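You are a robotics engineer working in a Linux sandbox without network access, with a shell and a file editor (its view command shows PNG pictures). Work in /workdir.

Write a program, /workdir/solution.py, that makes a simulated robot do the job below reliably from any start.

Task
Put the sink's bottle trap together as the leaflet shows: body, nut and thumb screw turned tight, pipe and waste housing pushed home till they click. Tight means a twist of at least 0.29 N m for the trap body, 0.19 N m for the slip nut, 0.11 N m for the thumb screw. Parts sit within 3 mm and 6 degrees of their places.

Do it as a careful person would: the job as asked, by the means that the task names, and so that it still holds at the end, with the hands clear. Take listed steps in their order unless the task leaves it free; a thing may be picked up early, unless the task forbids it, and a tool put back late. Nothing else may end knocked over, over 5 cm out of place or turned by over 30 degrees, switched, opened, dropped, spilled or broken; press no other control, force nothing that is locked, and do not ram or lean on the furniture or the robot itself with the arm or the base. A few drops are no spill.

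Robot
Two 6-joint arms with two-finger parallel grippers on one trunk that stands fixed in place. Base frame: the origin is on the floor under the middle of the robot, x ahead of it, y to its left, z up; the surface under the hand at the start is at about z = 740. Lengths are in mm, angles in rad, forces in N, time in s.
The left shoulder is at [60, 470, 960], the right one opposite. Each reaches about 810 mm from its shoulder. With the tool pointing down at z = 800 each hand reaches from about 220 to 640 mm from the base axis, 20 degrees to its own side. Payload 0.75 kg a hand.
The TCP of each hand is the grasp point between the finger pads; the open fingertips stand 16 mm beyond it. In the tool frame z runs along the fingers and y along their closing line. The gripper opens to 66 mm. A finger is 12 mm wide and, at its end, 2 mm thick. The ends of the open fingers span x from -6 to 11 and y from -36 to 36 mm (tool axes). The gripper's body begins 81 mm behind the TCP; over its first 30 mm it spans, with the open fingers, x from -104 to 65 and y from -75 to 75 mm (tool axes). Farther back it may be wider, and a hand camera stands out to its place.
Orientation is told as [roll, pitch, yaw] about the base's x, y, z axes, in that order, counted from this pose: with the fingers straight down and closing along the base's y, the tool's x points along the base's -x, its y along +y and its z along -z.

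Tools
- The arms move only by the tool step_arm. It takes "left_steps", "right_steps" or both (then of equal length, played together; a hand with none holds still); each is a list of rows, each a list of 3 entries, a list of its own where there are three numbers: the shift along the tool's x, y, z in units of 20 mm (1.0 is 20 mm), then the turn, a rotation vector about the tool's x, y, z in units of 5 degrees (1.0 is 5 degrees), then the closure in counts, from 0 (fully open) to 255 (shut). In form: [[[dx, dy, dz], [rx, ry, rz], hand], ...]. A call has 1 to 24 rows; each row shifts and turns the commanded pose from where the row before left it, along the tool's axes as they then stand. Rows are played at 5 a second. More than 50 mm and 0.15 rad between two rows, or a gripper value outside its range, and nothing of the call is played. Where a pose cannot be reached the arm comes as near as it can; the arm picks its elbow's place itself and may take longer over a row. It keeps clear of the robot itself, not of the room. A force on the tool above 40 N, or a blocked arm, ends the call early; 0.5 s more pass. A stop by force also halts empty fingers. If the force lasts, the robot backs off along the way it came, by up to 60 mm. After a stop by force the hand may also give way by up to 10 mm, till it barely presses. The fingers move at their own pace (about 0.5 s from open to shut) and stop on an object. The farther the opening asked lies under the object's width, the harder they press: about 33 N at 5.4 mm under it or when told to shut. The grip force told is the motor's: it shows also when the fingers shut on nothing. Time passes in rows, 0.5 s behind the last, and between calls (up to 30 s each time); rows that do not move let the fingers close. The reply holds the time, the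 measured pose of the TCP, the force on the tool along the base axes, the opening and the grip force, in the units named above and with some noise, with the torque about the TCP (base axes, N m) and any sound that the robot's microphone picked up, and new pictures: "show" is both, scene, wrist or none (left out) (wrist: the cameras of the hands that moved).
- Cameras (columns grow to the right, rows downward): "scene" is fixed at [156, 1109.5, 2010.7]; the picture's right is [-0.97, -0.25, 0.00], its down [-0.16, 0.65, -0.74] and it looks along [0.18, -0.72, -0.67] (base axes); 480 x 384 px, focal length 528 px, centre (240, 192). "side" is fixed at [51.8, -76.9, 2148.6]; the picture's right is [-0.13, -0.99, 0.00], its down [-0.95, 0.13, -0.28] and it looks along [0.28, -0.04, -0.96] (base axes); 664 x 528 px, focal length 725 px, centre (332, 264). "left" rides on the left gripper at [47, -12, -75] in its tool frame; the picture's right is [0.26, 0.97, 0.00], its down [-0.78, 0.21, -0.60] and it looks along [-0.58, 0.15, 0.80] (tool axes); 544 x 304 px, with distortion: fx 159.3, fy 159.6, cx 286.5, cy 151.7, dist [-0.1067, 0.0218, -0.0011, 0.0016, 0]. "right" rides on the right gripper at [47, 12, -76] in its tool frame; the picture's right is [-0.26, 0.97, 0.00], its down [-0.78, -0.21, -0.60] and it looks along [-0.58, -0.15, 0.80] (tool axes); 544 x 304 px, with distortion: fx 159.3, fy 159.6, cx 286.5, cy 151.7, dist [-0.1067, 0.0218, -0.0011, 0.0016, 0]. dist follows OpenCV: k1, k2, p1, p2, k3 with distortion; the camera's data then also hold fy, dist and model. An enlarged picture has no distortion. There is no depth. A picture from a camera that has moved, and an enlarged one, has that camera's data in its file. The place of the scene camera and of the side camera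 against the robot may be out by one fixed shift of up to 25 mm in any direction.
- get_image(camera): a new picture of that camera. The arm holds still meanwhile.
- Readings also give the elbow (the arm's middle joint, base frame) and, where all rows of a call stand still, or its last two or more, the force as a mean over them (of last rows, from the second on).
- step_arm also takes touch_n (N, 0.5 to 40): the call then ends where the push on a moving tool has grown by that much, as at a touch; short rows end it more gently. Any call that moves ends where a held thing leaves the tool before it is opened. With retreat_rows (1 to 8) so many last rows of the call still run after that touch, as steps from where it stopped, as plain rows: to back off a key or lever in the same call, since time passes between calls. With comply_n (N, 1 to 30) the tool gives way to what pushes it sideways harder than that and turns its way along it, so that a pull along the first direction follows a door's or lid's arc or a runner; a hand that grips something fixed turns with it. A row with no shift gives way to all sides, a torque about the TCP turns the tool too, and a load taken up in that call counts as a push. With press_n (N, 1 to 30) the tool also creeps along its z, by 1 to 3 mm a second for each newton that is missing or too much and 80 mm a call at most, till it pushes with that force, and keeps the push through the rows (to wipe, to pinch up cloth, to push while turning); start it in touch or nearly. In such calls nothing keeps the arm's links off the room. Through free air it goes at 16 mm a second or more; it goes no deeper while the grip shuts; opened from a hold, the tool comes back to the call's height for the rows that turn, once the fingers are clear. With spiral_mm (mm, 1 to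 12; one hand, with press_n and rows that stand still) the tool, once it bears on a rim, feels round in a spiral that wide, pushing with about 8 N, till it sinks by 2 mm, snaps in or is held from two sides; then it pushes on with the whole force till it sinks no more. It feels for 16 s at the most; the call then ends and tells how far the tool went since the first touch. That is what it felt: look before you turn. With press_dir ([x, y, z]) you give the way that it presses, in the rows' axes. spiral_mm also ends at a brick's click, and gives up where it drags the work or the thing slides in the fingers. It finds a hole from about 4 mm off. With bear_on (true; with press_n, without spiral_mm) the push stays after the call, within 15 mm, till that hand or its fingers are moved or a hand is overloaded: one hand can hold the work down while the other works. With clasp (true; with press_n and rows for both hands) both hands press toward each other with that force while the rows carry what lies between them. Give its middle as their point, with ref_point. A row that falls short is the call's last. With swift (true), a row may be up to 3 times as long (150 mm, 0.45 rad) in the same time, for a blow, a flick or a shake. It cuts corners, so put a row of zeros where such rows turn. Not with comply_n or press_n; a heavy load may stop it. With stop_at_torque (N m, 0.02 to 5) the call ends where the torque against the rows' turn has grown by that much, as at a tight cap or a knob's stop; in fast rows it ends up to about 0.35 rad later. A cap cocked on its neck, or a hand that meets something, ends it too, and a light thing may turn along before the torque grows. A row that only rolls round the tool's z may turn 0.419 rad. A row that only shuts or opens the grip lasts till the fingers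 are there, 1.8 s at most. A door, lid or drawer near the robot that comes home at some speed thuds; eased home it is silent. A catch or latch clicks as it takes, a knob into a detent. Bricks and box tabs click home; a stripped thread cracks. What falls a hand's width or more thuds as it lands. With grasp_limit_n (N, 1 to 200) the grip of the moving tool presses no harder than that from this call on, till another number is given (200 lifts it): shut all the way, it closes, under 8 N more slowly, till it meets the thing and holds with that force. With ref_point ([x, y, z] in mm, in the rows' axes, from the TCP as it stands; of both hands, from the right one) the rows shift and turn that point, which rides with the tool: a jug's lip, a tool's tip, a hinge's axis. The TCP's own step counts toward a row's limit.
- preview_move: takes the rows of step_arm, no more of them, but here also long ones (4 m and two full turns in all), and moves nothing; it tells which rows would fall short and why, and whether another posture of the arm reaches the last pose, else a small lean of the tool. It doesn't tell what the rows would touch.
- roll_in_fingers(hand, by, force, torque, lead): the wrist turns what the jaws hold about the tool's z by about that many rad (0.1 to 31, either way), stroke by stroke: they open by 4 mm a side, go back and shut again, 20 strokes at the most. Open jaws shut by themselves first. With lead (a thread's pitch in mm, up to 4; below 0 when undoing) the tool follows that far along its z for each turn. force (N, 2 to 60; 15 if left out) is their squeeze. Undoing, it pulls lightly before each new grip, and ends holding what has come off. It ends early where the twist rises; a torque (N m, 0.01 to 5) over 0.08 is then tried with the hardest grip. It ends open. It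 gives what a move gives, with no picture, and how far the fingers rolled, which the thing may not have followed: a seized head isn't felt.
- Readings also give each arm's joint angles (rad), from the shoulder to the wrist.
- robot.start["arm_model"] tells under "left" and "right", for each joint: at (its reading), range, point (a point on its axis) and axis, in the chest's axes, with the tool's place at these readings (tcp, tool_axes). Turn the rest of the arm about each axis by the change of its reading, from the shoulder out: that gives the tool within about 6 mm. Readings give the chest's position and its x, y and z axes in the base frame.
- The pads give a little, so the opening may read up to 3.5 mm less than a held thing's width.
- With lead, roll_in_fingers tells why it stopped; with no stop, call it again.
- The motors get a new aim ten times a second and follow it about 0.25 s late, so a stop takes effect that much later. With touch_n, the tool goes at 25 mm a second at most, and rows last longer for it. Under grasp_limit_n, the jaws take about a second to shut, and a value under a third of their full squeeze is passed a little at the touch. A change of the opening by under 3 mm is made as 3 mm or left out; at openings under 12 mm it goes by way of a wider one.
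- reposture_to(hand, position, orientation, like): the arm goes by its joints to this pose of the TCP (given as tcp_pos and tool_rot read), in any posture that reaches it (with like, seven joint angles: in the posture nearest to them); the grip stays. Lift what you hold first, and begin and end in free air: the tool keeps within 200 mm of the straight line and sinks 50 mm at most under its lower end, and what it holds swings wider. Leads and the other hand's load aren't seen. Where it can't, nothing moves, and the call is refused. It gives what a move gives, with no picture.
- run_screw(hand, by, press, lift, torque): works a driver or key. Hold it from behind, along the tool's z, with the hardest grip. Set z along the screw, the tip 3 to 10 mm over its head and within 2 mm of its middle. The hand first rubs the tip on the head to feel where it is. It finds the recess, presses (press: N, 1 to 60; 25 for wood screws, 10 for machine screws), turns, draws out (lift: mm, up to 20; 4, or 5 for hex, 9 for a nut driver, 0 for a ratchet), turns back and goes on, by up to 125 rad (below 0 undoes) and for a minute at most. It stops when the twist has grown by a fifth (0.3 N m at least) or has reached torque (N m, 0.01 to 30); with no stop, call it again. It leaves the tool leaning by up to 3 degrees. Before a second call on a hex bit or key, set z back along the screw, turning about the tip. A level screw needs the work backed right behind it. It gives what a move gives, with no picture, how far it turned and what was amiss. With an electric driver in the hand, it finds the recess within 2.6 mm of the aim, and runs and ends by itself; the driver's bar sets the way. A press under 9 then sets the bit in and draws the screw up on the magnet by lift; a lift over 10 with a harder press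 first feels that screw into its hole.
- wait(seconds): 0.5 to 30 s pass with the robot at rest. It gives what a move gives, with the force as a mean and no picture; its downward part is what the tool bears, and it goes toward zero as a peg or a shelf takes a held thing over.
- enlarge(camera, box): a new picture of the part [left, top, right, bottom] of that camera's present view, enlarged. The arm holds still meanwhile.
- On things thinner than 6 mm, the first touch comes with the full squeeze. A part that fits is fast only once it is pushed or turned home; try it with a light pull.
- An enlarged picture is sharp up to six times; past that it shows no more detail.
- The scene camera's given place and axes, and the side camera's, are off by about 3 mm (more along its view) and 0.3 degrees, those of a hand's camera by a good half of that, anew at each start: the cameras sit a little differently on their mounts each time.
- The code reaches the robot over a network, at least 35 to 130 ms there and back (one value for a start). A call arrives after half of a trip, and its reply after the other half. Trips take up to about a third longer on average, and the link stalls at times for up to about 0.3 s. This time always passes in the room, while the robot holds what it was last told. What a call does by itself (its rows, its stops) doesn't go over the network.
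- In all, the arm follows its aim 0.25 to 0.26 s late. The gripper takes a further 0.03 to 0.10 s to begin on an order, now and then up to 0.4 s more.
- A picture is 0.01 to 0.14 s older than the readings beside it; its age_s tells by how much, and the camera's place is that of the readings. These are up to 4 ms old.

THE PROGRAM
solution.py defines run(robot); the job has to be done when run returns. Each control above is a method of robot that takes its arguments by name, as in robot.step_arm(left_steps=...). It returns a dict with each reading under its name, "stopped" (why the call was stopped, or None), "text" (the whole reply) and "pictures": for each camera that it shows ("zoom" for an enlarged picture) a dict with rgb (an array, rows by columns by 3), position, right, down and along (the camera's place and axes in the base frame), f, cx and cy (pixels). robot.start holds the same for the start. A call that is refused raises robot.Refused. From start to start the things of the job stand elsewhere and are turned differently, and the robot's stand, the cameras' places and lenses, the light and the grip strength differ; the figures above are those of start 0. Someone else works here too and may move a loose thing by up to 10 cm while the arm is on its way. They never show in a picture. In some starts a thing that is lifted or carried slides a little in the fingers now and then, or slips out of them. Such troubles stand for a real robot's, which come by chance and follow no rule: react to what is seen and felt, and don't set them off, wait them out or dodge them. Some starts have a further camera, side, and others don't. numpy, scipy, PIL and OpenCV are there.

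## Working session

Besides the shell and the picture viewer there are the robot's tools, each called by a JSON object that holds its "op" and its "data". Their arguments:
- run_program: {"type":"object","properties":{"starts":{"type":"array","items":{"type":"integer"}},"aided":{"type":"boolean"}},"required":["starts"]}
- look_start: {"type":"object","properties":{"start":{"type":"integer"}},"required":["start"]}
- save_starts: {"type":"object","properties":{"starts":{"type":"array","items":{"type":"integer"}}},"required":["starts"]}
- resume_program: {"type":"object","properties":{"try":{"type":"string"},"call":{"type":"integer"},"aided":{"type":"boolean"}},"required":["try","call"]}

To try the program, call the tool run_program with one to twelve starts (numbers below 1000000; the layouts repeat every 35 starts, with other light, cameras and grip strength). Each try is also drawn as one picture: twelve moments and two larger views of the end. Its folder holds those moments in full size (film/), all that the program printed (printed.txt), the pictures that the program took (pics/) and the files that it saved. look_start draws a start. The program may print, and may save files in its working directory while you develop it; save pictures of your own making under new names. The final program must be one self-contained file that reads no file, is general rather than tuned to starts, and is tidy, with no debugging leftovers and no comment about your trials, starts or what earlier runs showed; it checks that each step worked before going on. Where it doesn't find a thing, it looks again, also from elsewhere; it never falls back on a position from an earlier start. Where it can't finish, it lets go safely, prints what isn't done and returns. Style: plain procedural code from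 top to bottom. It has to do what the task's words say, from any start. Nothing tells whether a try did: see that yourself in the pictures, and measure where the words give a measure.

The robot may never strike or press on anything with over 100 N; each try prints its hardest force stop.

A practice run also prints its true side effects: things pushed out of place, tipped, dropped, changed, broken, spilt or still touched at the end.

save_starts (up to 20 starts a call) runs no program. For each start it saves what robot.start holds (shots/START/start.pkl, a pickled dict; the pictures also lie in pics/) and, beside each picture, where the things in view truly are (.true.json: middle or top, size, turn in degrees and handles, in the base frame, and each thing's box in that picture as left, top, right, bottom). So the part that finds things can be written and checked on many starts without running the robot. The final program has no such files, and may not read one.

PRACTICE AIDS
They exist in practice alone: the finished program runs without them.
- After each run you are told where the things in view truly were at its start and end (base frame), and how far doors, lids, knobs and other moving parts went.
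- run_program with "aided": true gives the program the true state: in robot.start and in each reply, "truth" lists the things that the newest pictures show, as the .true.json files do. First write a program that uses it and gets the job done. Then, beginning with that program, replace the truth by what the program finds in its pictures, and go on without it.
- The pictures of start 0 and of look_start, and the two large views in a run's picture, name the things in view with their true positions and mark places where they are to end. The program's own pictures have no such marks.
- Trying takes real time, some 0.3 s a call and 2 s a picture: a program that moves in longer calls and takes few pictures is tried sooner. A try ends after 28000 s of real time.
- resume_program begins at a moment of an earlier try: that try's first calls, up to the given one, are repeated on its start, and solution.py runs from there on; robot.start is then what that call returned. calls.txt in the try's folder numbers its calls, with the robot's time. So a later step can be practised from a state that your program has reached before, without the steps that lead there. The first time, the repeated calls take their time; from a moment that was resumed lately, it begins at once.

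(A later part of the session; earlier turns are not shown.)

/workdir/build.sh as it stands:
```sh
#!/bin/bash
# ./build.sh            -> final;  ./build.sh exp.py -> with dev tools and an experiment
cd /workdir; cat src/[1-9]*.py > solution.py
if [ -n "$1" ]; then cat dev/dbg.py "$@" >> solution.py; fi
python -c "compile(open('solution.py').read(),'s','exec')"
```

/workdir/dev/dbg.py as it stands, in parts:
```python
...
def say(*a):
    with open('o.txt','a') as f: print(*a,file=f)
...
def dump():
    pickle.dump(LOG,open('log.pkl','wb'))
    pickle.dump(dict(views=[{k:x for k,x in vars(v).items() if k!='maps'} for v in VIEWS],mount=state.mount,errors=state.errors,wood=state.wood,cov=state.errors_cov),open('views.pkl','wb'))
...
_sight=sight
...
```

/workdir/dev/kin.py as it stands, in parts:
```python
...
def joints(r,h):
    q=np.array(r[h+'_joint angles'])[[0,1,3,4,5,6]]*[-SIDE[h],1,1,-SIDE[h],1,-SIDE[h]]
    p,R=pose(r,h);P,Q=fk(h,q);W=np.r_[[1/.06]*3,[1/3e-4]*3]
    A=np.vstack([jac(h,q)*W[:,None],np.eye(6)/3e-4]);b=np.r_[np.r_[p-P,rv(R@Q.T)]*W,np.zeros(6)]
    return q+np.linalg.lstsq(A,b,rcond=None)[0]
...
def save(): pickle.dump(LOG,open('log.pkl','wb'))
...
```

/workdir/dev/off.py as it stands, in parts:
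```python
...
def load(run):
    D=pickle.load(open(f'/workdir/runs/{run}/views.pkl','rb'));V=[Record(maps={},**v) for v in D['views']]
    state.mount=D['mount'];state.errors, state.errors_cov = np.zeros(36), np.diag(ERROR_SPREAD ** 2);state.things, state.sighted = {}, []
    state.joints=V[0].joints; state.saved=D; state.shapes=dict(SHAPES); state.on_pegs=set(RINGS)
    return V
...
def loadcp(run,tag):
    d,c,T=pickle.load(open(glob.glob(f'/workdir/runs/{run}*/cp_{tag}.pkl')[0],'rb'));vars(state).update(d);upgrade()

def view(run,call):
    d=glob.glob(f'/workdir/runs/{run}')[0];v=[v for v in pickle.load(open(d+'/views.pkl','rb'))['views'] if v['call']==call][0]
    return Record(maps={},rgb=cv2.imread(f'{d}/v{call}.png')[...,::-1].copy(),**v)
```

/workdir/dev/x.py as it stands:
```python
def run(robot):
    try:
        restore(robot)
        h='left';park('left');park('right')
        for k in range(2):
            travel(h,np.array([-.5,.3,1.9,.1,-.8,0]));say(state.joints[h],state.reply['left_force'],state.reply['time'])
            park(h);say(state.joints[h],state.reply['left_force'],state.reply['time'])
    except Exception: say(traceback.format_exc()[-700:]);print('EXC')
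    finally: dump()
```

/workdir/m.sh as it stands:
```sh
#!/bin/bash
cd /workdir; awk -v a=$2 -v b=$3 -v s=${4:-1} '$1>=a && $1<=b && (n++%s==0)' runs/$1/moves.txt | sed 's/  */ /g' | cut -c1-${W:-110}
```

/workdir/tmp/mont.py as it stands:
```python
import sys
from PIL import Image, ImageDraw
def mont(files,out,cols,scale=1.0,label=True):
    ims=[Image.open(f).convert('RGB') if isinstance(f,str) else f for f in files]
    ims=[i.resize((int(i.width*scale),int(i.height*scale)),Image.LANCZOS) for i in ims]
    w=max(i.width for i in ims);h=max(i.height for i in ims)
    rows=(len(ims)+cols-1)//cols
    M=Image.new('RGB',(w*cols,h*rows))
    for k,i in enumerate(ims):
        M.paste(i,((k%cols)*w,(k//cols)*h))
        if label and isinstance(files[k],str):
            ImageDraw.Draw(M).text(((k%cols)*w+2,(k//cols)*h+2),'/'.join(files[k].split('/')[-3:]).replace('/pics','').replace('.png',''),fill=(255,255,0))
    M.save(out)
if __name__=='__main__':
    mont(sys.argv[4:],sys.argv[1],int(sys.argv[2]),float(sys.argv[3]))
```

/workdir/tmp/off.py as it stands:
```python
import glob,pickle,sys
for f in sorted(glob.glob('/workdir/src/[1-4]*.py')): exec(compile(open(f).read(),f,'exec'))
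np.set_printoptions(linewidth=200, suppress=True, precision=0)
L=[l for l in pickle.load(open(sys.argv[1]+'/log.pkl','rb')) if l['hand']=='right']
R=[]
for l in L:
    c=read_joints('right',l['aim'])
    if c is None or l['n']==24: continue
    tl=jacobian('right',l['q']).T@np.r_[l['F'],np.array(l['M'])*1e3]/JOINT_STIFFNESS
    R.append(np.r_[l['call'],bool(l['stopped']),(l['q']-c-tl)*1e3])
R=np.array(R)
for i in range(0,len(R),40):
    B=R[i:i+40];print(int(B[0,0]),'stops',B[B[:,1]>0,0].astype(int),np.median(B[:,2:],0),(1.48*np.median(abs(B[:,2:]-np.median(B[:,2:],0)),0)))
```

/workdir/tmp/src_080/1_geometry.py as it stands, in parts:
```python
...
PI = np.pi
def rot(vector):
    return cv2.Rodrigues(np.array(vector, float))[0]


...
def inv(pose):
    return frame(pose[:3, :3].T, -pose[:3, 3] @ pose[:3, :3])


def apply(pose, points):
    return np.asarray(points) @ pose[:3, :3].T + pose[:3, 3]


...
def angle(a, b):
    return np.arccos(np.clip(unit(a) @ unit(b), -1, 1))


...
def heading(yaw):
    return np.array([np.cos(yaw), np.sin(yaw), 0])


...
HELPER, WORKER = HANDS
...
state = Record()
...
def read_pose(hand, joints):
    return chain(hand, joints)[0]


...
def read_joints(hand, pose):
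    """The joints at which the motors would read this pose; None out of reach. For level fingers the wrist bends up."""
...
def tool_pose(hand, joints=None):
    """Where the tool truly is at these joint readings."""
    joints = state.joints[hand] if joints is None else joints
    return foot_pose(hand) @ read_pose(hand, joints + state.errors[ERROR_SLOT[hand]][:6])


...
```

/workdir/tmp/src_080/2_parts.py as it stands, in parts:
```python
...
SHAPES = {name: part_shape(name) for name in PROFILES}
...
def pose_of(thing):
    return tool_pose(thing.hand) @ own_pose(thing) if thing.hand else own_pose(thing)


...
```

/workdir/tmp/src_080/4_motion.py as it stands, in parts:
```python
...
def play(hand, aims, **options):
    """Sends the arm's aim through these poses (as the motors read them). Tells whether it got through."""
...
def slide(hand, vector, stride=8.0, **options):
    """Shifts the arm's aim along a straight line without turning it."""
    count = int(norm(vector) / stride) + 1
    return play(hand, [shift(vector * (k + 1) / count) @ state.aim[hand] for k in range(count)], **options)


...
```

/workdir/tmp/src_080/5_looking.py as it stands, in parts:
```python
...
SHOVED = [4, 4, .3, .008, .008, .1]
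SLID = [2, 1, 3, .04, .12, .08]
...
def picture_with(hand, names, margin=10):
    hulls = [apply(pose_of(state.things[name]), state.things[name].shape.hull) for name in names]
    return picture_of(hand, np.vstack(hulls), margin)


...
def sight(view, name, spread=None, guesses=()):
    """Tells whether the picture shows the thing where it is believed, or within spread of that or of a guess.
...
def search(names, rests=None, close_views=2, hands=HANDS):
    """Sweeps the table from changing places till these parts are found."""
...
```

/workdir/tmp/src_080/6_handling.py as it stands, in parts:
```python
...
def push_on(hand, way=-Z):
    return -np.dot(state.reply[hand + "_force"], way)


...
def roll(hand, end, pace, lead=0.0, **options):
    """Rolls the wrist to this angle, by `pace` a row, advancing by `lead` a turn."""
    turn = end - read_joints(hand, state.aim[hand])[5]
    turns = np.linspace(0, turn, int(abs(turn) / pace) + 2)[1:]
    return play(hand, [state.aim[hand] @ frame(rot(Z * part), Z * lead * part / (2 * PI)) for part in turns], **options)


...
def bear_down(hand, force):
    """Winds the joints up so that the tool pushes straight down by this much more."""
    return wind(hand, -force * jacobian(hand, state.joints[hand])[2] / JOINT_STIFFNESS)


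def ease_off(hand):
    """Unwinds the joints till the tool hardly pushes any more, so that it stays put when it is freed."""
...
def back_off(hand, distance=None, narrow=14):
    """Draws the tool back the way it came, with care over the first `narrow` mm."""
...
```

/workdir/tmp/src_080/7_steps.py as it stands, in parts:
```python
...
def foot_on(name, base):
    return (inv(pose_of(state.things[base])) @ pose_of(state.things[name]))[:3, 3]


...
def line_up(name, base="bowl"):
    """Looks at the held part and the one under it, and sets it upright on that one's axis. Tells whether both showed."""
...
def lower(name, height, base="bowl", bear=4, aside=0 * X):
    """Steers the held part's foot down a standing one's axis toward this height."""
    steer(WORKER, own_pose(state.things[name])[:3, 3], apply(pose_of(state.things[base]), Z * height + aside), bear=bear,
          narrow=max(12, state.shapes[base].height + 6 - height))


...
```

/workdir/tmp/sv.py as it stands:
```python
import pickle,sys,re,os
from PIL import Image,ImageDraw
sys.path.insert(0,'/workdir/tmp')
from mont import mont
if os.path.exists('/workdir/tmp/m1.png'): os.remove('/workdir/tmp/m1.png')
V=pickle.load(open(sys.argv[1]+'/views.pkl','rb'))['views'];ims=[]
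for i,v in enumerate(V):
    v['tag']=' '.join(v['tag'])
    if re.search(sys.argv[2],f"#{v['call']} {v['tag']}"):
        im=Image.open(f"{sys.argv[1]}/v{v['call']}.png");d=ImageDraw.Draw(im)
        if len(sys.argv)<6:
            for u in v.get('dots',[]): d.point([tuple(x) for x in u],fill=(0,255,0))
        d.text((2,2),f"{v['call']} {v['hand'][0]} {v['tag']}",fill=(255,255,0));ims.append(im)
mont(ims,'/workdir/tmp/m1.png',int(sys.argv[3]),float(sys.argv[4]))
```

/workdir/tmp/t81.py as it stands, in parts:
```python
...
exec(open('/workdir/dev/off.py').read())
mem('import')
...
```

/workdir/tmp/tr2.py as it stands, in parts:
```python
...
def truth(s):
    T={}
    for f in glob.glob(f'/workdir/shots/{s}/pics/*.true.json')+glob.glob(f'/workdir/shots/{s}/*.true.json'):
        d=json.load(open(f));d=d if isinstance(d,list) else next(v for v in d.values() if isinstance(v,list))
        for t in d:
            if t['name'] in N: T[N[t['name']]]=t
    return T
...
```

View /workdir/tmp/m1.png

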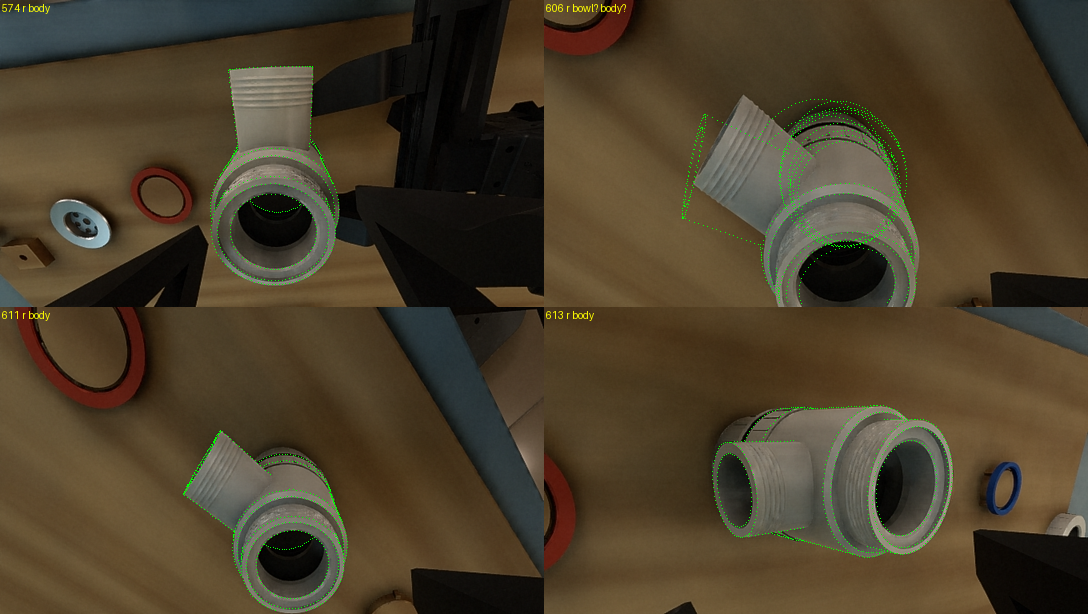

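```bash
cd /workdir && awk '/checkpoint body/{f=1} f' runs/081_start21/o.txt | grep 'SEAT\|HIT\|STEADY\|TROUBLE\|checkpoint\|  T ' | head -48 | cut -c1-135
```

```text
== checkpoint body call 700 t 959.4
#745 l steer 11 steps HIT rad -0.6 tan 0.2 z 1.2 F [-0.7, 1.2, 7.0] reach 490
#800 r steer 10 steps HIT rad 1.5 tan -0.2 z 2.0 F [1.1, 4.7, 10.5] reach 465
#813 SEAT washer seat [ -0.3   0.6 108.4] tilt 0.5 bowl [310.  -77.6 752.1]
== checkpoint washer call 814 t 1088.2
#858 l steer 11 steps HIT rad -0.4 tan -0.0 z 1.1 F [-2.5, 1.9, 6.4] reach 490
#925 STEADY h 66 lift 0 w 54.0
#934 r steer 8 steps HIT rad 0.2 tan -1.2 z 12.1 F [-0.4, -2.5, 11.2] reach 465
#953 r steer 8 steps HIT rad 1.5 tan 0.1 z 14.7 F [2.1, 3.1, 13.1] reach 465
#971 r steer 7 steps HIT rad 1.0 tan -0.3 z 11.8 F [2.5, 2.4, 11.3] reach 464
#989 r steer 8 steps HIT rad 1.1 tan 0.4 z 11.2 F [-0.6, 2.2, 8.8] reach 464
#1006 r steer 7 steps HIT rad 0.5 tan -1.0 z 10.8 F [0.7, -0.2, 8.6] reach 465
#1024 r steer 7 steps HIT rad 0.6 tan -0.3 z 10.9 F [1.8, 2.7, 9.2] reach 464
#1040 r steer 7 steps HIT rad 0.9 tan -0.5 z 10.8 F [-0.1, 3.4, 8.5] reach 464
#1063 r steer 12 steps HIT rad 0.4 tan -0.0 z 10.7 F [-0.3, -0.7, 9.1] reach 465
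#1081 r steer 8 steps HIT rad 1.1 tan 0.5 z 10.9 F [2.2, 1.1, 8.9] reach 463
#1091 TROUBLE the nut does not go in screw_on>insert
   T nut [307.0, -83.0, 913.0] yaw 123.0 tilt 0 z [903.0, 923.0] bowl [309.0, -81.0, 773.0] yaw -125.0 tilt 0 z [752.0, 795.0]
== checkpoint t1093 call 1094 t 1362.5
#1129 STEADY h 66 lift 0 w 54.5
#1137 r steer 6 steps HIT rad 0.4 tan -0.1 z 11.3 F [-0.7, 1.6, 12.2] reach 472
#1158 r steer 9 steps HIT rad 0.9 tan 0.0 z 10.9 F [2.0, 0.5, 9.5] reach 472
#1178 r steer 10 steps HIT rad 0.6 tan 1.2 z 11.0 F [1.3, 0.8, 9.9] reach 472
#1199 r steer 10 steps HIT rad 0.1 tan 0.1 z 11.3 F [2.1, 2.7, 7.8] reach 471
#1218 r steer 7 steps HIT rad 0.7 tan -0.1 z 11.1 F [3.9, 1.2, 12.5] reach 473
#1236 r steer 8 steps HIT rad 0.7 tan -0.4 z 11.3 F [1.9, 0.5, 13.7] reach 471
#1252 r steer 6 steps HIT rad 0.1 tan -0.5 z 11.5 F [1.8, 2.9, 6.7] reach 472
#1269 r steer 7 steps HIT rad 1.1 tan 0.5 z 11.4 F [1.3, 0.7, 9.0] reach 472
#1287 r steer 7 steps HIT rad 0.7 tan -0.5 z 11.4 F [1.1, 2.9, 9.3] reach 471
#1298 TROUBLE the nut does not go in screw_on>insert
   T nut [313.0, -75.0, 907.0] yaw 124.0 tilt 1 z [897.0, 917.0] bowl [311.0, -73.0, 774.0] yaw -104.0 tilt 0 z [752.0, 795.0]
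== checkpoint t1300 call 1301 t 1556.3
#1324 r steer 8 steps HIT rad 0.9 tan -0.4 z 2.3 F [4.5, 0.8, 7.2] reach 486
#1396 STEADY h 66 lift 0 w 53.8
#1404 r steer 6 steps HIT rad 0.6 tan -0.4 z 12.5 F [0.6, 0.3, 7.3] reach 477
#1421 r steer 6 steps HIT rad 1.0 tan 0.2 z 12.2 F [2.0, 1.9, 9.6] reach 477
#1438 r steer 7 steps HIT rad 0.9 tan -0.2 z 11.7 F [1.4, 0.4, 11.8] reach 476
#1457 r steer 8 steps HIT rad 0.5 tan 0.2 z 11.3 F [0.3, -2.0, 8.4] reach 476
#1475 r steer 6 steps HIT rad 0.6 tan 0.7 z 13.8 F [2.7, 1.6, 10.9] reach 477
#1496 r steer 9 steps HIT rad 0.7 tan 0.2 z 11.4 F [1.4, 0.5, 8.0] reach 475
#1516 r steer 10 steps HIT rad 0.6 tan -0.9 z 11.1 F [1.5, 1.3, 12.9] reach 477
#1534 r steer 7 steps HIT rad 1.1 tan 0.6 z 11.4 F [1.0, 0.9, 8.4] reach 476
#1555 r steer 9 steps HIT rad 1.3 tan 1.2 z 11.4 F [2.3, 3.7, 10.2] reach 476
#1568 TROUBLE the nut does not go in screw_on>insert
   T nut [312.0, -66.0, 908.0] yaw 125.0 tilt 2 z [898.0, 918.0] bowl [310.0, -67.0, 773.0] yaw -91.0 tilt 0 z [752.0, 795.0]
== checkpoint t1570 call 1571 t 1820.4
#1586 TROUBLE the other hand cannot get at the trap screw_on>steady
   T nut [312.0, -59.0, 901.0] yaw 126.0 tilt 1 z [891.0, 911.0] bowl [311.0, -60.0, 773.0] yaw -78.0 tilt 0 z [752.0, 795.0]
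```

```bash
cd /workdir && awk '/checkpoint bowl/{f=1} f' runs/081_start30/o.txt | head -24 | cut -c1-150; cat tmp/ins.py; python tmp/ins.py 081
```

```text
== checkpoint bowl call 413 t 637.8
#418 l sight ok s0.80 h1.00 x2 s0.80 h1.00 x0 seal at [447.4  24.2 761.9] tilt 0.1
#426 l steer 8 steps ok rad -0.8 tan 0.5 z -1.3 F [-1.2, 1.0, 2.4] reach 591
#427 l sight ok s0.81 h1.00 x0 s0.81 h1.00 x0 seal at [447.4  24.2 761.9] tilt 0.1
#440 l steer 13 steps ok rad -0.9 tan 0.4 z 0.5 F [-1.7, 0.7, 3.0] reach 591
   !! 447 stopped in row 1 (left hand): the held thing left the tool
#455 back_off rad [-1.6 -2.9 -1.4 -0.3  1.4  1. ] tan 0.6
#456 l sight FAIL s0.28 h0.52 x12 s0.48 h0.70 x11 seal at [446.8  28.2 761.9] tilt 0.1
#457 l sight FAIL s0.49 h0.77 x9 s0.55 h0.82 x9 seal at [446.8  28.2 761.9] tilt 0.1
#457 TROUBLE the seal is not where it was lay_in>put_on>fetch>prepare>unseat>check
   T bowl [397.0, -170.0, 773.0] yaw -81.0 tilt 0 z [752.0, 795.0] seal [474.0, 22.0, 780.0] yaw -55.0 tilt 90 z [742.0, 819.0]
== checkpoint t459 call 460 t 686.4
#462 l sight FAIL s0.47 h0.77 x18 s0.53 h0.69 x38 seal at [446.8  28.2 761.9] tilt 0.1
#464 l sight FAIL s0.28 h0.78 x4 s0.47 h0.76 x18 seal at [446.8  28.2 761.9] tilt 0.1
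#466 l sight FAIL s0.54 h0.91 x6 s0.58 h0.78 x18 seal at [446.8  28.2 761.9] tilt 0.1
#474 l sight ok s0.77 h1.00 x3 seal at [476.7  22.7 780.6] tilt 90.0
#474 identify [449.  23. 755.] {'seal'}
#474 TROUBLE the seal cannot be taken lay_in>put_on>fetch>prepare
   T bowl [397.0, -170.0, 773.0] yaw -81.0 tilt 0 z [752.0, 795.0] seal [474.0, 22.0, 780.0] yaw -55.0 tilt 90 z [742.0, 819.0]
== checkpoint t476 call 477 t 710.9
#477 TROUBLE the seal cannot be taken lay_in>put_on>fetch>prepare
   T bowl [397.0, -170.0, 773.0] yaw -81.0 tilt 0 z [752.0, 795.0] seal [474.0, 22.0, 780.0] yaw -55.0 tilt 90 z [742.0, 819.0]
== checkpoint t479 call 480 t 712.5
#480 TROUBLE the seal cannot be taken lay_in>put_on>fetch>prepare
import re,glob,sys
SE={'body':33,'nut':99,'pipe':93,'housing':144,'strainer':174.5,'screw':162.5,'washer':105.8}
for f in sorted(sum([glob.glob(f'runs/{a}_*/o.txt') for a in sys.argv[1:]],[])):
    cur=None;out={};over=False
    for l in open(f):
        m=re.search(r'sight (ok|FAIL).* (\w+) at \[.*in hand',l)
        if m and m[2]!='bowl': cur=m[2];over=False;c=l.split()[0]
        elif cur and re.search(r'sight .* bowl at',l) and l.split()[0]==c: over=True
        elif 'steer' in l and over:
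            m=re.search(r'(ok|HIT) rad (\S+) tan (\S+) z (\S+)',l);over=False
            if cur in SE: out.setdefault(cur,[]).append(f'({m[2]},{m[3]}){SE[cur]+float(m[4]):.1f}')
    print(f.split('/')[1][2:],' | '.join(k+' '+' '.join(v) for k,v in out.items()))
1_start20 body (1.6,-0.4)44.0 | washer (1.1,-0.2)109.1 | nut (0.9,0.1)107.8 | pipe (-0.1,0.3)92.5 | housing (0.7,0.3)144.6 | strainer (0.7,0.2)174.5 | screw (0.8,-1.0)175.7 (1.1,0.8)167.2
1_start21 body (1.0,0.2)43.8 | washer (1.5,-0.2)107.8 | nut (0.2,-1.2)111.1 (1.5,0.1)113.7 (1.0,-0.3)110.8 (1.1,0.4)110.2 (0.5,-1.0)109.8 (0.6,-0.3)109.9 (0.9,-0.5)109.8 (0.4,-0.0)109.7 (1.1,0.5)109.9 (0.4,-0.1)110.3 (0.9,0.0)109.9 (0.6,1.2)110.0 (0.1,0.1)110.3 (0.7,-0.1)110.1 (0.7,-0.4)110.3 (0.1,-0.5)110.5 (1.1,0.5)110.4 (0.7,-0.5)110.4 (0.6,-0.4)111.5 (1.0,0.2)111.2 (0.9,-0.2)110.7 (0.5,0.2)110.3 (0.6,0.7)112.8 (0.7,0.2)110.4 (0.6,-0.9)110.1 (1.1,0.6)110.4 (1.3,1.2)110.4 (-0.2,-0.4)103.1
1_start22 
1_start23 body (1.0,0.2)42.2 | washer (0.8,0.5)111.2 | nut (0.3,0.4)110.5 (0.8,-0.1)110.3 (0.7,0.6)110.1 (0.5,-0.2)109.4 | pipe (-0.7,0.0)92.0 | housing (0.9,0.5)144.4 | strainer (1.2,-0.0)177.3 | screw (0.2,-1.6)167.2
1_start24 body (0.8,0.1)42.6
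1_start25 body (0.8,0.3)44.2 | washer (0.1,0.6)109.9 | nut (1.6,0.3)108.8 | pipe (-0.5,0.1)92.5 | housing (0.6,-0.0)144.4 | strainer (1.2,0.2)177.7 | screw (0.9,0.6)166.9
1_start26 body (1.5,-0.9)42.8 | washer (0.1,0.2)111.0 | nut (0.3,0.5)108.1 | pipe (-0.6,0.3)92.3 | housing (0.7,-0.0)145.8 | strainer (1.0,-0.1)178.2 | screw (1.2,0.2)168.7
1_start27 body (0.6,-0.7)41.5 | washer (0.4,0.4)109.9 | nut (0.9,-0.3)110.3 (2.0,-1.0)109.6 (1.3,0.6)108.5 | pipe (-0.1,0.4)93.5 | housing (1.1,-0.1)144.5 | strainer (1.7,0.4)175.0 | screw (0.5,-0.0)167.4
1_start28 body (1.3,-0.1)42.6 | washer (0.7,-0.1)111.1 | nut (0.6,0.3)110.3 (0.5,-0.2)110.0 (0.5,0.7)107.2 | pipe (-1.2,-0.4)93.3 | housing (0.6,0.7)144.1 | strainer (0.2,-0.5)182.2 (1.2,0.0)182.4 (1.7,-1.4)181.8 (1.4,0.4)181.9 (0.4,-1.2)181.7 (1.7,-0.1)181.8 (1.7,-0.5)181.5 (2.2,1.4)181.9 (2.2,-0.5)182.1 (1.7,-0.2)181.9 (2.3,-0.9)182.0 (1.9,-0.6)181.9 (2.7,-0.3)182.2 (1.6,0.6)181.7 (1.8,-0.7)181.9 (2.5,-1.3)181.9 (1.3,-0.4)182.0 (2.0,-1.0)182.3 (1.8,0.3)180.4 | screw (0.1,1.7)167.1
1_start29 body (1.0,-0.3)42.6 | washer (0.4,0.8)110.4 | nut (0.3,-1.1)107.1 | pipe (-0.9,0.5)91.9 | housing (0.1,-0.1)144.4 | strainer (0.8,-0.1)177.4 | screw (0.3,-1.2)165.8
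1_start30 
1_start31 
```

```bash
cd /workdir && cat > tmp/ins2.py <<'EOF'
import re,glob,sys,pickle,numpy as np
from PIL import Image,ImageDraw
SE={'body':33,'nut':99}
R={'body':[],'nut':[]}
for f in sorted(sum([glob.glob(f'runs/{a}_*/o.txt') for a in sys.argv[1:]],[])):
    try: V={v['call']:v for v in pickle.load(open(f[:-5]+'views.pkl','rb'))['views']}
    except Exception: continue
    cur=None;over=False
    for l in open(f):
        m=re.search(r'sight (ok|FAIL).* (\w+) at \[.*in hand',l)
        if m and m[2]!='bowl': cur=m[2];over=False;c=l.split()[0]
        elif cur and re.search(r'sight .* bowl at',l) and l.split()[0]==c: over=True
        elif 'steer' in l and over:
            m=re.search(r'(ok|HIT) rad (\S+) tan (\S+) z (\S+) F \[.*, (\S+)\]',l);over=False
            if cur in SE and int(c[1:]) in V:
                T=V[int(c[1:])]['truth'];base='bowl' if cur=='body' else 'body'
                R[cur].append((f[5:-6],(T[cur]['yaw']-T[base]['yaw'])%360,SE[cur]+float(m[4]),float(m[2]),float(m[3]),float(m[5])))
im=Image.new('RGB',(1100,420),'white');d=ImageDraw.Draw(im)
for k,(n,z0) in enumerate((('body',40),('nut',106))):
    for z in range(8): d.line([(k*550+30,400-z*50),(k*550+535,400-z*50)],fill='#ccc');d.text((k*550,395-z*50),str(z0+z),fill='black')
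    for r,y,z,a,b,F in R[n]:
        x,yy=k*550+30+y*1.4,400-(z-z0)*50;e=np.hypot(a-.5,b);d.ellipse([x-3,yy-3,x+3,yy+3],fill='green' if e<.7 else 'orange' if e<1.2 else 'red')
im.save('tmp/m1.png');pickle.dump(R,open('tmp/ins2.pkl','wb'))
EOF
python tmp/ins2.py 073 076 079 081; python tmp/ins.py 079 | grep -o '^[^ ]*\|nut [^|]*' | tr '\n' ' ' | sed 's/ 9_/\n9_/g'
```

```text
9_start10
9_start11 nut (0.9,-0.8)111.2 (1.6,-0.8)111.1 (0.3,-0.8)110.9 (0.4,-0.3)110.3 (0.8,0.7)110.8 (1.2,-0.9)110.6 (0.2,-0.7)107.8 
9_start12 nut (2.4,-1.2)116.0 (0.9,-4.4)111.4 (0.6,1.4)107.4 
9_start13 nut (0.7,0.2)110.9 (-0.3,-1.2)110.9 (0.3,-0.8)111.3 (-0.1,-1.1)108.1 
9_start15 nut (0.8,0.4)106.9 
9_start16 nut (1.1,1.2)107.7 
9_start18 nut (0.7,0.1)110.6 (-0.6,-1.5)107.2 
9_start19
9_start2 nut (-0.1,1.0)107.4 
9_start5 nut (0.9,-0.1)109.0 
9_start7 nut (0.4,-0.7)110.7 (1.2,-0.2)110.9 (0.2,-0.2)110.8 (1.0,-0.3)109.9 (0.8,0.2)110.9 (1.2,-1.5)110.0 (0.2,-0.7)110.2 (0.8,-0.5)110.6 (0.6,-0.5)109.2 (-1.2,-0.3)108.1 
9_start8 nut (-0.1,-0.3)110.1 (0.1,0.0)110.1 (0.7,0.0)110.4 (-0.5,0.9)110.1 (0.3,0.2)110.0 (0.7,-0.1)110.3 (0.4,0.7)110.2 (0.6,0.9)110.1 (-0.5,-1.2)107.0  
```

View /workdir/tmp/m1.png

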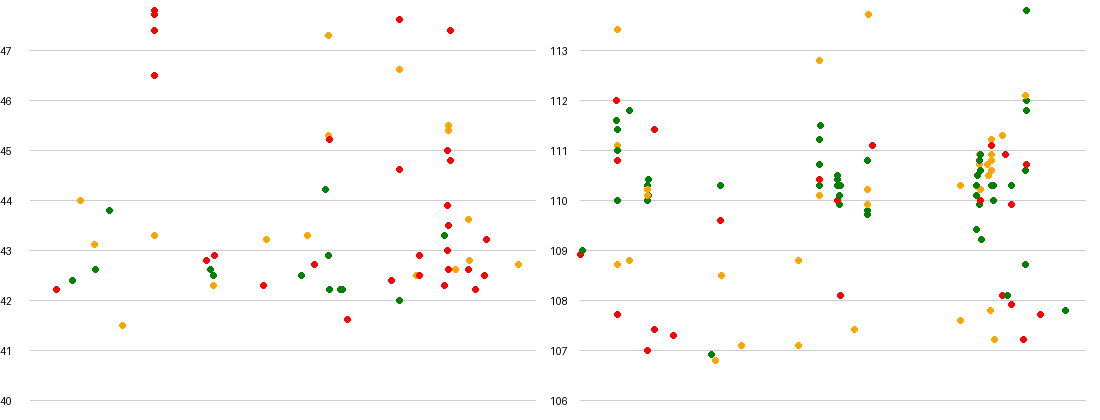

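```bash
cd /workdir && cat > tmp/ins3.py <<'EOF'
exec(open('/workdir/dev/off.py').read())
import re
for f in sorted(sum([glob.glob(f'runs/{a}_*/o.txt') for a in sys.argv[1:]],[])):
    run=f[5:-6]
    if not os.path.exists(f[:-5]+'cp_washer.pkl'): continue
    loadcp(run+'/../'+run,'washer') if False else None
    d,c,T=pickle.load(open(f[:-5]+'cp_washer.pkl','rb'));vars(state).update(d)
    V={v['call']:v for v in pickle.load(open(f[:-5]+'views.pkl','rb'))['views']};L={l['call']:l for l in pickle.load(open(f[:-5]+'log.pkl','rb'))}
    cur=None;over=False;A=[]
    for l in open(f):
        m=re.search(r'sight (ok|FAIL).* (\w+) at \[(.*?)\].*in hand',l)
        if m and m[2]!='bowl': cur=m[2];over=False;c=int(l.split()[0][1:]);pn=np.array(m[3].split(),float)
        elif cur and re.search(r'sight .* bowl at',l) and l.split()[0]==f'#{c}': over=True
        elif 'steer' in l and over:
            m=re.search(r'(ok|HIT) rad (\S+) tan (\S+) z (\S+) F \[.*, (\S+)\]',l);over=False
            if cur=='nut' and c in V:
                e=int(l.split()[0][1:]);T=V[c]['truth'];q=V[c]['joints']['right'];tp=tool_pose('right',q);tip=apply(inv(tp),pn)
                P=[apply(tool_pose('right',L[k]['q']),tip) for k in range(e-3,e+1)]
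                k=max([i for i in range(4) if L[e-3+i]['F'][2]<5],default=0)
                off=np.subtract(T['nut']['centre'],T['washer']['centre']);Rz=rot(Z*q[0])
                bel=np.array([float(m[2]),float(m[3])])
                A.append(np.r_[((off+P[-1]-pn)@Rz)[:2],((P[-1]-P[k])@Rz)[:2],bel,99+float(m[4])])
    if A:
        A=np.array(A);print(run,'defl',A[:,2:4].mean(0).round(1),'bias',(A[:3,:2]-A[:3,4:6]).mean(0).round(1),' '.join(f"({a[0]:.1f},{a[1]:.1f}){'IN' if a[6]<109.1 else '~' if a[6]<109.7 else ''}" for a in A))
EOF
timeout 300 python tmp/ins3.py 076 079 081
```

```text
076_start12 defl [0.4 0. ] bias [-0.2 -0.9] (0.3,0.6)IN
076_start13 defl [ 0.1 -0.3] bias [-1.5  0.5] (0.0,-2.0) (-1.7,1.3) (-0.9,0.4) (0.6,0.7) (-1.9,-1.3) (-2.5,-2.1)IN
076_start15 defl [-0. -0.] bias [-0.2  0.5] (0.3,1.5)IN
076_start19 defl [-0.3 -0.3] bias [ 0.  -0.2] (1.9,-0.8) (-0.8,0.4)IN
076_start4 defl [ 0.5 -0.3] bias [0.2 0.2] (1.0,0.8) (0.7,-0.2)IN
076_start5 defl [0.7 0.2] bias [0.1 0.1] (2.0,-0.3)IN
076_start7 defl [ 1.1 -0.2] bias [-0.8 -0.3] (1.0,-1.1) (0.7,-0.8) (-0.9,0.2) (-0.6,-1.0) (1.0,-0.6) (-0.6,2.0) (-1.2,0.2) (1.0,-0.8) (0.0,-1.0) (-1.6,2.0) (-1.9,-1.1)IN
079_start11 defl [ 0.1 -0.2] bias [-0.2  0.3] (0.9,-0.4) (1.4,-0.7) (0.0,-0.4) (-0.6,-0.9) (0.3,1.9) (-0.1,-0.1) (-0.3,-0.6)IN
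079_start12 defl [ 0.5 -1.3] bias [-12.8  23. ] (3.3,11.6) (1.7,8.1) (-39.4,45.1)IN
079_start13 defl [-0.2 -0.4] bias [-0.8 -0.2] (0.6,1.0) (-1.4,-0.8) (-0.7,-2.5) (-2.9,-1.4)IN
079_start15 defl [ 0.1 -0.4] bias [0.6 0.3] (1.4,0.7)IN
079_start16 defl [ 0.8 -0.1] bias [0.9 0.2] (2.0,1.4)IN
079_start18 defl [-0.  -0.3] bias [-0.9 -0.4] (0.8,-0.3) (-2.5,-1.9)IN
079_start2 defl [-0.8  0.9] bias [ 0.2 -0.1] (0.1,0.9)IN
079_start5 defl [0.2 0.1] bias [ 0.  -0.4] (0.9,-0.5)INTraceback (most recent call last):
  File "/workdir/tmp/ins3.py", line 18, in <module>
    P=[apply(tool_pose('right',L[k]['q']),tip) for k in range(e-3,e+1)]
                               ~^^^
KeyError: 1176
```

```bash
cd /workdir && cat x.sh; ./m.sh 081_start21 1000 1024 | cut -c1-100; grep -A14 'STEADY h 66' runs/081_start21/o.txt | head -15 | cut -c1-150
```

```text
#!/bin/bash
# x.sh: body of an experiment on stdin
cd /workdir; { echo "def run(robot):"; echo "    try:"; echo "        restore(robot)"; sed 's/^/        /'; echo "    except Exception: say(traceback.format_exc()[-700:]);print('EXC')"; echo "    finally: dump()"; } > dev/x.py; ./build.sh dev/x.py
1000 r 5 r465.6 t551.9 z920.5 F 0 -0 3.5 Mz 0.02 w 53.0 25.5 q6 -2.46 lag 0 -13 -3 2 -2 -18 
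1001 r 1 r464.6 t551.9 z912.8 F 1 0 2.3 Mz 0.01 w 53.0 25.8 q6 -2.46 lag 0 -12 -5 2 -1 -19 
1002 r 1 r464.1 t552.0 z904.5 F 2 0 3.2 Mz -0.03 w 53.0 25.8 q6 -2.46 lag -1 -12 -5 2 -2 -18 
1003 r 1 r462.6 t552.2 z896.6 F 1 -1 2.3 Mz -0.02 w 53.0 26.1 q6 -2.46 lag -2 -17 3 2 -6 -19 
1004 r 1 r464.4 t551.9 z888.7 F 2 -1 1.8 Mz 0.04 w 53.0 25.7 q6 -2.46 lag -2 -13 -3 0 0 -18 
1005 r 1 r463.7 t551.6 z882.9 F 1 -0 3.0 Mz 0.03 w 53.0 25.3 q6 -2.46 lag -3 -16 -2 -1 0 -19 
1006 r 1 r464.2 t551.4 z880.8 F 0 -1 8.6 Mz 0.03 w 53.0 25.6 q6 -2.46 lag -5 -19 -6 -1 6 -18 
1007 r 1 r464.9 t551.5 z880.8 F -0 -1 4.9 Mz 0.07 w 53.0 25.7 q6 -2.46 lag -4 -9 2 -4 1 -18 
1008 r 1 r465.1 t551.9 z880.8 F 2 -0 2.3 Mz 0.02 w 53.0 25.9 q6 -2.46 lag -4 -5 6 -3 0 -17 
1009 r 1 r465.8 t552.2 z882.4 F -2 -0 -5.1 Mz 0.08 w 53.0 26.6 q6 -2.46 lag -4 10 12 -2 0 -18 
1010 r 1 r467.0 t552.5 z884.4 F -1 -2 -5.2 Mz 0.05 w 53.0 26.3 q6 -2.46 lag -3 12 10 -3 -1 -16 
1011 r 1 r466.2 t552.2 z888.6 F -0 -1 -5.0 Mz 0.03 w 53.0 25.7 q6 -2.46 lag -3 13 12 -4 -4 -15 
1012 r 1 r465.6 t552.2 z893.1 F -0 -1 -4.2 Mz 0.07 w 53.0 25.4 q6 -2.46 lag -2 14 11 -4 -5 -15 
1013 r 1 r465.6 t552.5 z896.1 F 2 -0 -3.4 Mz 0.0 w 53.0 25.7 q6 -2.46 lag -1 13 8 -3 -3 -14 
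1014 r 3 r465.1 t552.6 z925.5 F 0 -0 -4.5 Mz 0.05 w 53.0 25.4 q6 -2.46 lag 0 12 15 -2 -10 -17 
1015 r 2 r469.7 t552.6 z924.2 F 4 -1 1.7 Mz 0.04 w 53.0 25.5 q6 -2.46 lag 0 -5 -5 -2 -1 -15 
1017 r 3 r459.3 t552.8 z919.4 F 2 0 0.7 Mz 0.01 w 53.0 25.4 q6 -2.46 lag -1 -5 0 2 -8 -17 
1018 r 5 r463.3 t552.6 z922.5 F 2 -0 3.2 Mz 0.01 w 53.0 25.6 q6 -2.46 lag -2 -10 -5 2 -3 -18 
1019 r 1 r462.2 t552.8 z914.2 F 2 -0 2.3 Mz 0.0 w 53.0 25.6 q6 -2.46 lag -3 -10 -5 2 -3 -18 
1020 r 1 r462.0 t552.7 z906.7 F 2 -1 3.5 Mz 0.0 w 53.0 26.1 q6 -2.46 lag -3 -11 -4 1 -2 -18 
1021 r 1 r462.8 t552.8 z898.8 F 2 -1 2.5 Mz 0.03 w 53.0 25.5 q6 -2.46 lag -4 -11 -5 1 -3 -18 
1022 r 1 r461.0 t552.9 z890.4 F 3 -1 2.6 Mz 0.04 w 53.0 25.6 q6 -2.46 lag -4 -14 1 1 -6 -18 
1023 r 1 r462.7 t552.8 z883.1 F 2 -1 2.8 Mz 0.05 w 53.0 25.4 q6 -2.46 lag -4 -11 -3 0 -4 -18 
1024 r 1 r462.5 t552.9 z881.0 F 3 -0 9.2 Mz -0.04 w 53.0 26.2 q6 -2.46 lag -5 -14 -6 0 1 -18 
#925 STEADY h 66 lift 0 w 54.0
#926 r sight ok s0.77 h0.88 x0 s0.77 h0.88 x0 nut at [309.  -76.7 899.8] tilt 0.5 in hand [ 1.9  0.8 16.3] axis [ -0.2   0.2 -57.3]
#926 r sight ok s0.74 h0.51 x0 s0.74 h0.52 x1 bowl at [309.7 -79.3 753.1] tilt 0.7
#934 r steer 8 steps HIT rad 0.2 tan -1.2 z 12.1 F [-0.4, -2.5, 11.2] reach 465
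#941 back_off rad [ 2.6  3.7  5.9  5.4  0.6 -4.3] tan 0.5
#943 r sight ok s0.75 h0.89 x21 s0.77 h0.89 x0 nut at [311.6 -75.5 903.5] tilt 2.6 in hand [ 2.   0.8 16.5] axis [ -0.1   0.2 -57.3]
#943 r sight ok s0.73 h0.49 x4 s0.72 h0.46 x0 bowl at [309.2 -79.2 753.5] tilt 0.7
#953 r steer 8 steps HIT rad 1.5 tan 0.1 z 14.7 F [2.1, 3.1, 13.1] reach 465
#962 r sight ok s0.76 h0.89 x17 s0.76 h0.89 x0 nut at [313.6 -71.2 907.1] tilt 3.0 in hand [ 2.1  0.8 16.6] axis [  0.    0.1 -57.3]
#962 r sight ok s0.74 h0.45 x7 s0.75 h0.46 x0 bowl at [309.5 -79.4 753.6] tilt 0.6
#971 r steer 7 steps HIT rad 1.0 tan -0.3 z 11.8 F [2.5, 2.4, 11.3] reach 464
#979 r sight ok s0.76 h0.88 x13 s0.76 h0.89 x0 nut at [313.2 -71.2 906.8] tilt 2.9 in hand [ 2.1  0.8 16.8] axis [  0.2   0.  -57.3]
#979 r sight ok s0.71 h0.49 x5 s0.74 h0.47 x1 bowl at [309.  -79.6 753.8] tilt 1.0
#989 r steer 8 steps HIT rad 1.1 tan 0.4 z 11.2 F [-0.6, 2.2, 8.8] reach 464
#998 r sight ok s0.76 h0.88 x8 s0.76 h0.88 x0 nut at [313.  -74.4 905.2] tilt 2.3 in hand [ 2.3  0.8 17. ] axis [  0.5  -0.1 -57.3]
```

```bash
cd /workdir && ./x.sh <<'EOF'
state.trouble=None;state.former_stack=SHAPES['body'];name='nut'
def F(): 
    f=pose_of(state.things['bowl'])[:3,:3]@foot_on(name,'bowl')-pose_of(state.things['bowl'])[:3,2]*110+110*Z;f=f@rot(Z*state.joints[WORKER][0]);return f'({f[0]:.1f},{f[1]:.1f}){f[2]:.1f}/{push_on(WORKER):.0f}'
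for trial in range(24):
    mode='ABC'[trial%3]
    roll(WORKER,-1.9,.3)
    line_up(name)
    lower(name,99,aside=1.5*heading(trial*2.4+state.joints[WORKER][0]));out=[F()]
    if foot_on(name,'bowl')[2]>109:
        bear_down(WORKER,7-push_on(WORKER));q=read_joints(WORKER,state.aim[WORKER])
        for size in (.5,.8,1.1,1.5):
            ph=np.arange(1,13)*PI/6;env=np.minimum(1,2*np.sin(ph/2))*size*(mode!='B')
            play(WORKER,[read_pose(WORKER,q+[.014*e*np.cos(p),0,0,0,.016*e*np.sin(p),-.35*(1-np.cos(p))*(mode!='C')*.75]) for p,e in zip(ph,env)]);out.append(F())
            if foot_on(name,'bowl')[2]<108.6: break
    v=picture_with(WORKER,[name,'bowl']);_sight(v,name,SLID);out.append('pic '+F()+f' tilt {np.degrees(angle(pose_of(state.things[name])[:3,2],Z)):.1f}')
    say('RES',mode,*out)
    ease_off(WORKER);back_off(WORKER,45);slide(WORKER,-15*Z)
EOF
```

```text
(no output)
```

{"op": "resume_program", "data": {"try": "081_start21", "call": 1094, "aided": true}}

```text
start 21: the program ran to its end; ended at 1580 s after 234 calls; force stops 0; side effects: tp body is still touched; tp nut is still touched; picture: runs/082_start21/film.png
truly, at the start (base frame, mm): trap bowl middle [352.0, -36.0, 773.0], turned -76.0 degrees; bowl seal middle [338.0, 110.0, 763.0], turned -90.0 degrees; pipe washer middle [338.0, 200.0, 765.0], turned -90.0 degrees; waste gasket middle [338.0, -150.0, 764.0], turned -90.0 degrees; waste strainer middle [290.0, -282.0, 758.0], turned -2.0 degrees; trap body middle [534.0, 146.0, 777.0], turned -123.0 degrees; slip nut middle [430.0, 281.0, 761.0], turned 83.0 degrees; inlet pipe middle [547.0, -33.0, 770.0], turned 49.0 degrees; waste housing middle [348.0, -357.0, 771.0], turned -90.0 degrees; thumb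 screw middle [418.0, -248.0, 764.0], turned 16.0 degrees; trap board middle [398.0, -20.0, 754.0], turned -90.0 degrees; trap leaflet middle [731.0, 146.0, 873.0], turned -98.0 degrees
truly, at the end (base frame, mm): trap bowl middle [317.0, -77.0, 800.0], turned -124.0 degrees; bowl seal middle [316.0, -77.0, 810.0], turned -150.0 degrees; pipe washer middle [314.0, -74.0, 890.0], turned 170.0 degrees; waste gasket middle [428.0, -154.0, 754.0], turned -34.0 degrees; waste strainer middle [290.0, -282.0, 758.0], turned -2.0 degrees; trap body middle [317.0, -87.0, 851.0], turned -80.0 degrees; slip nut middle [314.0, -74.0, 896.0], turned 96.0 degrees; inlet pipe middle [547.0, -33.0, 770.0], turned 49.0 degrees; waste housing middle [348.0, -357.0, 771.0], turned -90.0 degrees; thumb screw middle [413.0, -234.0, 764.0], turned 16.0 degrees; trap board middle [398.0, -20.0, 754.0], turned -90.0 degrees
EXC
```

```bash
cd /workdir; grep 'RES\|!!' runs/082_start21/o.txt; tail -4 runs/082_start21/o.txt | cut -c1-150
```

```text
RES A (0.7,-2.0)110.3/9 (2.3,-4.0)110.4/6 (0.6,-3.3)107.0/-0 pic (2.4,-2.2)107.1/-0 tilt 0.6
RES B (2.7,3.4)109.4/9 (6.3,4.7)111.1/1 (6.2,5.8)111.2/1 (6.5,7.3)111.2/1 (6.4,8.4)111.3/1 pic (7.9,9.2)111.4/1 tilt 3.1
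RES C (-0.3,0.2)115.6/9 (1.1,1.1)115.0/3 (1.4,2.1)114.6/3 (1.1,3.0)113.5/2 (-0.3,3.8)112.6/1 pic (1.2,4.6)112.8/1 tilt 1.1
RES A (2.2,-0.2)111.9/11 (2.4,-0.2)109.5/1 (0.9,-0.9)108.3/0 pic (2.6,0.2)108.5/0 tilt 0.7
RES B (0.9,4.0)108.7/11 pic (2.7,5.1)108.9/11 tilt 2.3
RES C (1.6,1.2)109.0/10 pic (3.2,2.1)109.1/10 tilt 3.9
RES A (2.5,5.0)108.9/8 pic (4.3,5.9)108.9/8 tilt 3.6
  File "solution.py", line 1791, in check_washer
    raise Lost("washer")
<run_path>.Lost: the washer is not where it was
```

```bash
cd /workdir; head -16 runs/082_start21/o.txt | cut -c1-150; cat > tmp/t82.py <<'EOF'
exec(open('/workdir/dev/off.py').read())
loadcp('081_start21','t1093')
D=[v['call'] for v in pickle.load(open('runs/082_start21/views.pkl','rb'))['views']];print(D)
b=state.things['bowl'];print(len(b.sightings),[round(s.misfit) for s in b.sightings])
ims=[]
for c in D[:4]:
    v=view('082_start21',c);state.joints=dict(v.joints);print('before',foot_on('nut','bowl'));sight(v,'nut',SLID);print('after nut',foot_on('nut','bowl'))
    if c in D[::2]: sight(v,'bowl',SHOVED);print('after bowl',foot_on('nut','bowl'))
    print(v.truth['nut']['centre'],v.truth['washer']['centre'],v.truth['bowl']['centre'],v.truth['bowl']['tilt'])
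EOF
timeout 100 python tmp/t82.py | cut -c1-140; python tmp/sv.py runs/081_start21 '^#(926|1090) ' 2 1.6
```

```text
restored /workdir/runs/081_start21/cp_t1093.pkl
#1096 r sight ok s0.77 h0.89 x0 s0.77 h0.89 x0 nut at [308.5 -83.  902.8] tilt 0.4 in hand [ 2.4  0.8 17.3] axis [  0.8  -0.3 -57.3]
#1096 r sight ok s0.75 h0.48 x3 s0.76 h0.48 x1 bowl at [308.8 -80.4 753.6] tilt 1.3
#1103 r steer 7 steps HIT rad 0.7 tan -0.7 z 11.3 F [0.2, -0.1, 8.7] reach 464
RES A (0.7,-2.0)110.3/9 (2.3,-4.0)110.4/6 (0.6,-3.3)107.0/-0 pic (2.4,-2.2)107.1/-0 tilt 0.6
#1115 back_off rad [-2.1 -3.5 -3.9 -4.  -2.1 -1.4 -1.1 -2.5] tan 2.8
#1118 r sight ok s0.76 h0.87 x2 s0.76 h0.86 x0 nut at [319.7 -79.9 887.1] tilt 2.5 in hand [ 2.4  0.8 17.4] axis [  0.8  -0.4 -57.3]
#1118 r sight FAIL s0.47 h0.56 x4 s0.55 h0.49 x15 bowl at [308.8 -80.4 753.6] tilt 1.3
#1139 r steer 19 steps HIT rad 2.1 tan 2.0 z 10.4 F [10.6, -5.9, 8.9] reach 465
RES B (2.7,3.4)109.4/9 (6.3,4.7)111.1/1 (6.2,5.8)111.2/1 (6.5,7.3)111.2/1 (6.4,8.4)111.3/1 pic (7.9,9.2)111.4/1 tilt 3.1
#1154 back_off rad [0.  0.2 0.3 0.3 0.3 0.2 6.7 7.1] tan 11.3
#1157 r sight ok s0.78 h0.86 x23 s0.78 h0.85 x4 nut at [303.1 -53.6 910.1] tilt 7.1 in hand [ 2.4  0.9 17.4] axis [  0.8  -0.6 -57.3]
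#1157 r sight FAIL s0.53 h0.71 x61 s0.76 h0.60 x32 bowl at [308.8 -80.4 753.6] tilt 1.3
#1168 r steer 9 steps HIT rad 1.3 tan 0.4 z 16.5 F [2.4, 1.4, 9.4] reach 463
RES C (-0.3,0.2)115.6/9 (1.1,1.1)115.0/3 (1.4,2.1)114.6/3 (1.1,3.0)113.5/2 (-0.3,3.8)112.6/1 pic (1.2,4.6)112.8/1 tilt 1.1
#1180 back_off rad [-3.3 -1.8 -1.  -1.1 -0.5 -1. ] tan 1.2
[1096, 1107, 1118, 1145, 1157, 1174, 1183, 1196, 1208, 1232, 1250, 1275, 1290, 1314, 1328]
10 [64, 23, 12, 6, 2, 3, 3, 6, 5, 5]
before [  3.35  -4.2  149.07]
#1096 r sight ok s0.77 h0.89 x0 s0.77 h0.89 x0 nut at [308.5 -83.  902.8] tilt 0.4 in hand [ 2.4  0.8 17.3] axis [  0.8  -0.3 -57.3]
after nut [  3.36  -4.18 149.08]
#1096 r sight ok s0.75 h0.48 x3 s0.76 h0.48 x1 bowl at [308.8 -80.4 753.6] tilt 1.3
after bowl [  3.29  -3.99 149.13]
[308.0, -85.0, 912.0] [309.0, -81.0, 864.0] [309.0, -81.0, 773.0] 0
before [ -0.24   3.31 107.22]
#1107 r sight ok s0.78 h0.76 x1 s0.78 h0.76 x0 nut at [314.1 -78.5 860.7] tilt 0.6 in hand [ 2.4  0.8 17.3] axis [  0.9  -0.4 -57.3]
after nut [ -0.25   3.28 107.21]
[313.0, -80.0, 870.0] [313.0, -81.0, 864.0] [312.0, -79.0, 774.0] 1
before [  2.21   7.93 133.71]
#1118 r sight ok s0.76 h0.87 x2 s0.76 h0.86 x0 nut at [319.7 -79.9 887.1] tilt 2.5 in hand [ 2.4  0.8 17.4] axis [  0.8  -0.4 -57.3]
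after nut [  2.21   7.92 133.69]
#1118 r sight FAIL s0.47 h0.56 x4 s0.55 h0.49 x15 bowl at [308.8 -80.4 753.6] tilt 1.3
after bowl [  2.21   7.92 133.69]
[319.0, -81.0, 896.0] [319.0, -82.0, 890.0] [320.0, -86.0, 800.0] 3
before [-11.99  -1.63 111.5 ]
#1145 r sight ok s0.78 h0.80 x23 s0.78 h0.79 x4 nut at [307.3 -67.9 865. ] tilt 3.1 in hand [ 2.4  0.9 17.4] axis [  0.8  -0.5 -57.3]
after nut [-11.98  -1.62 111.47]
[306.0, -69.0, 873.0] [307.0, -71.0, 866.0] [311.0, -80.0, 776.0] 7
```

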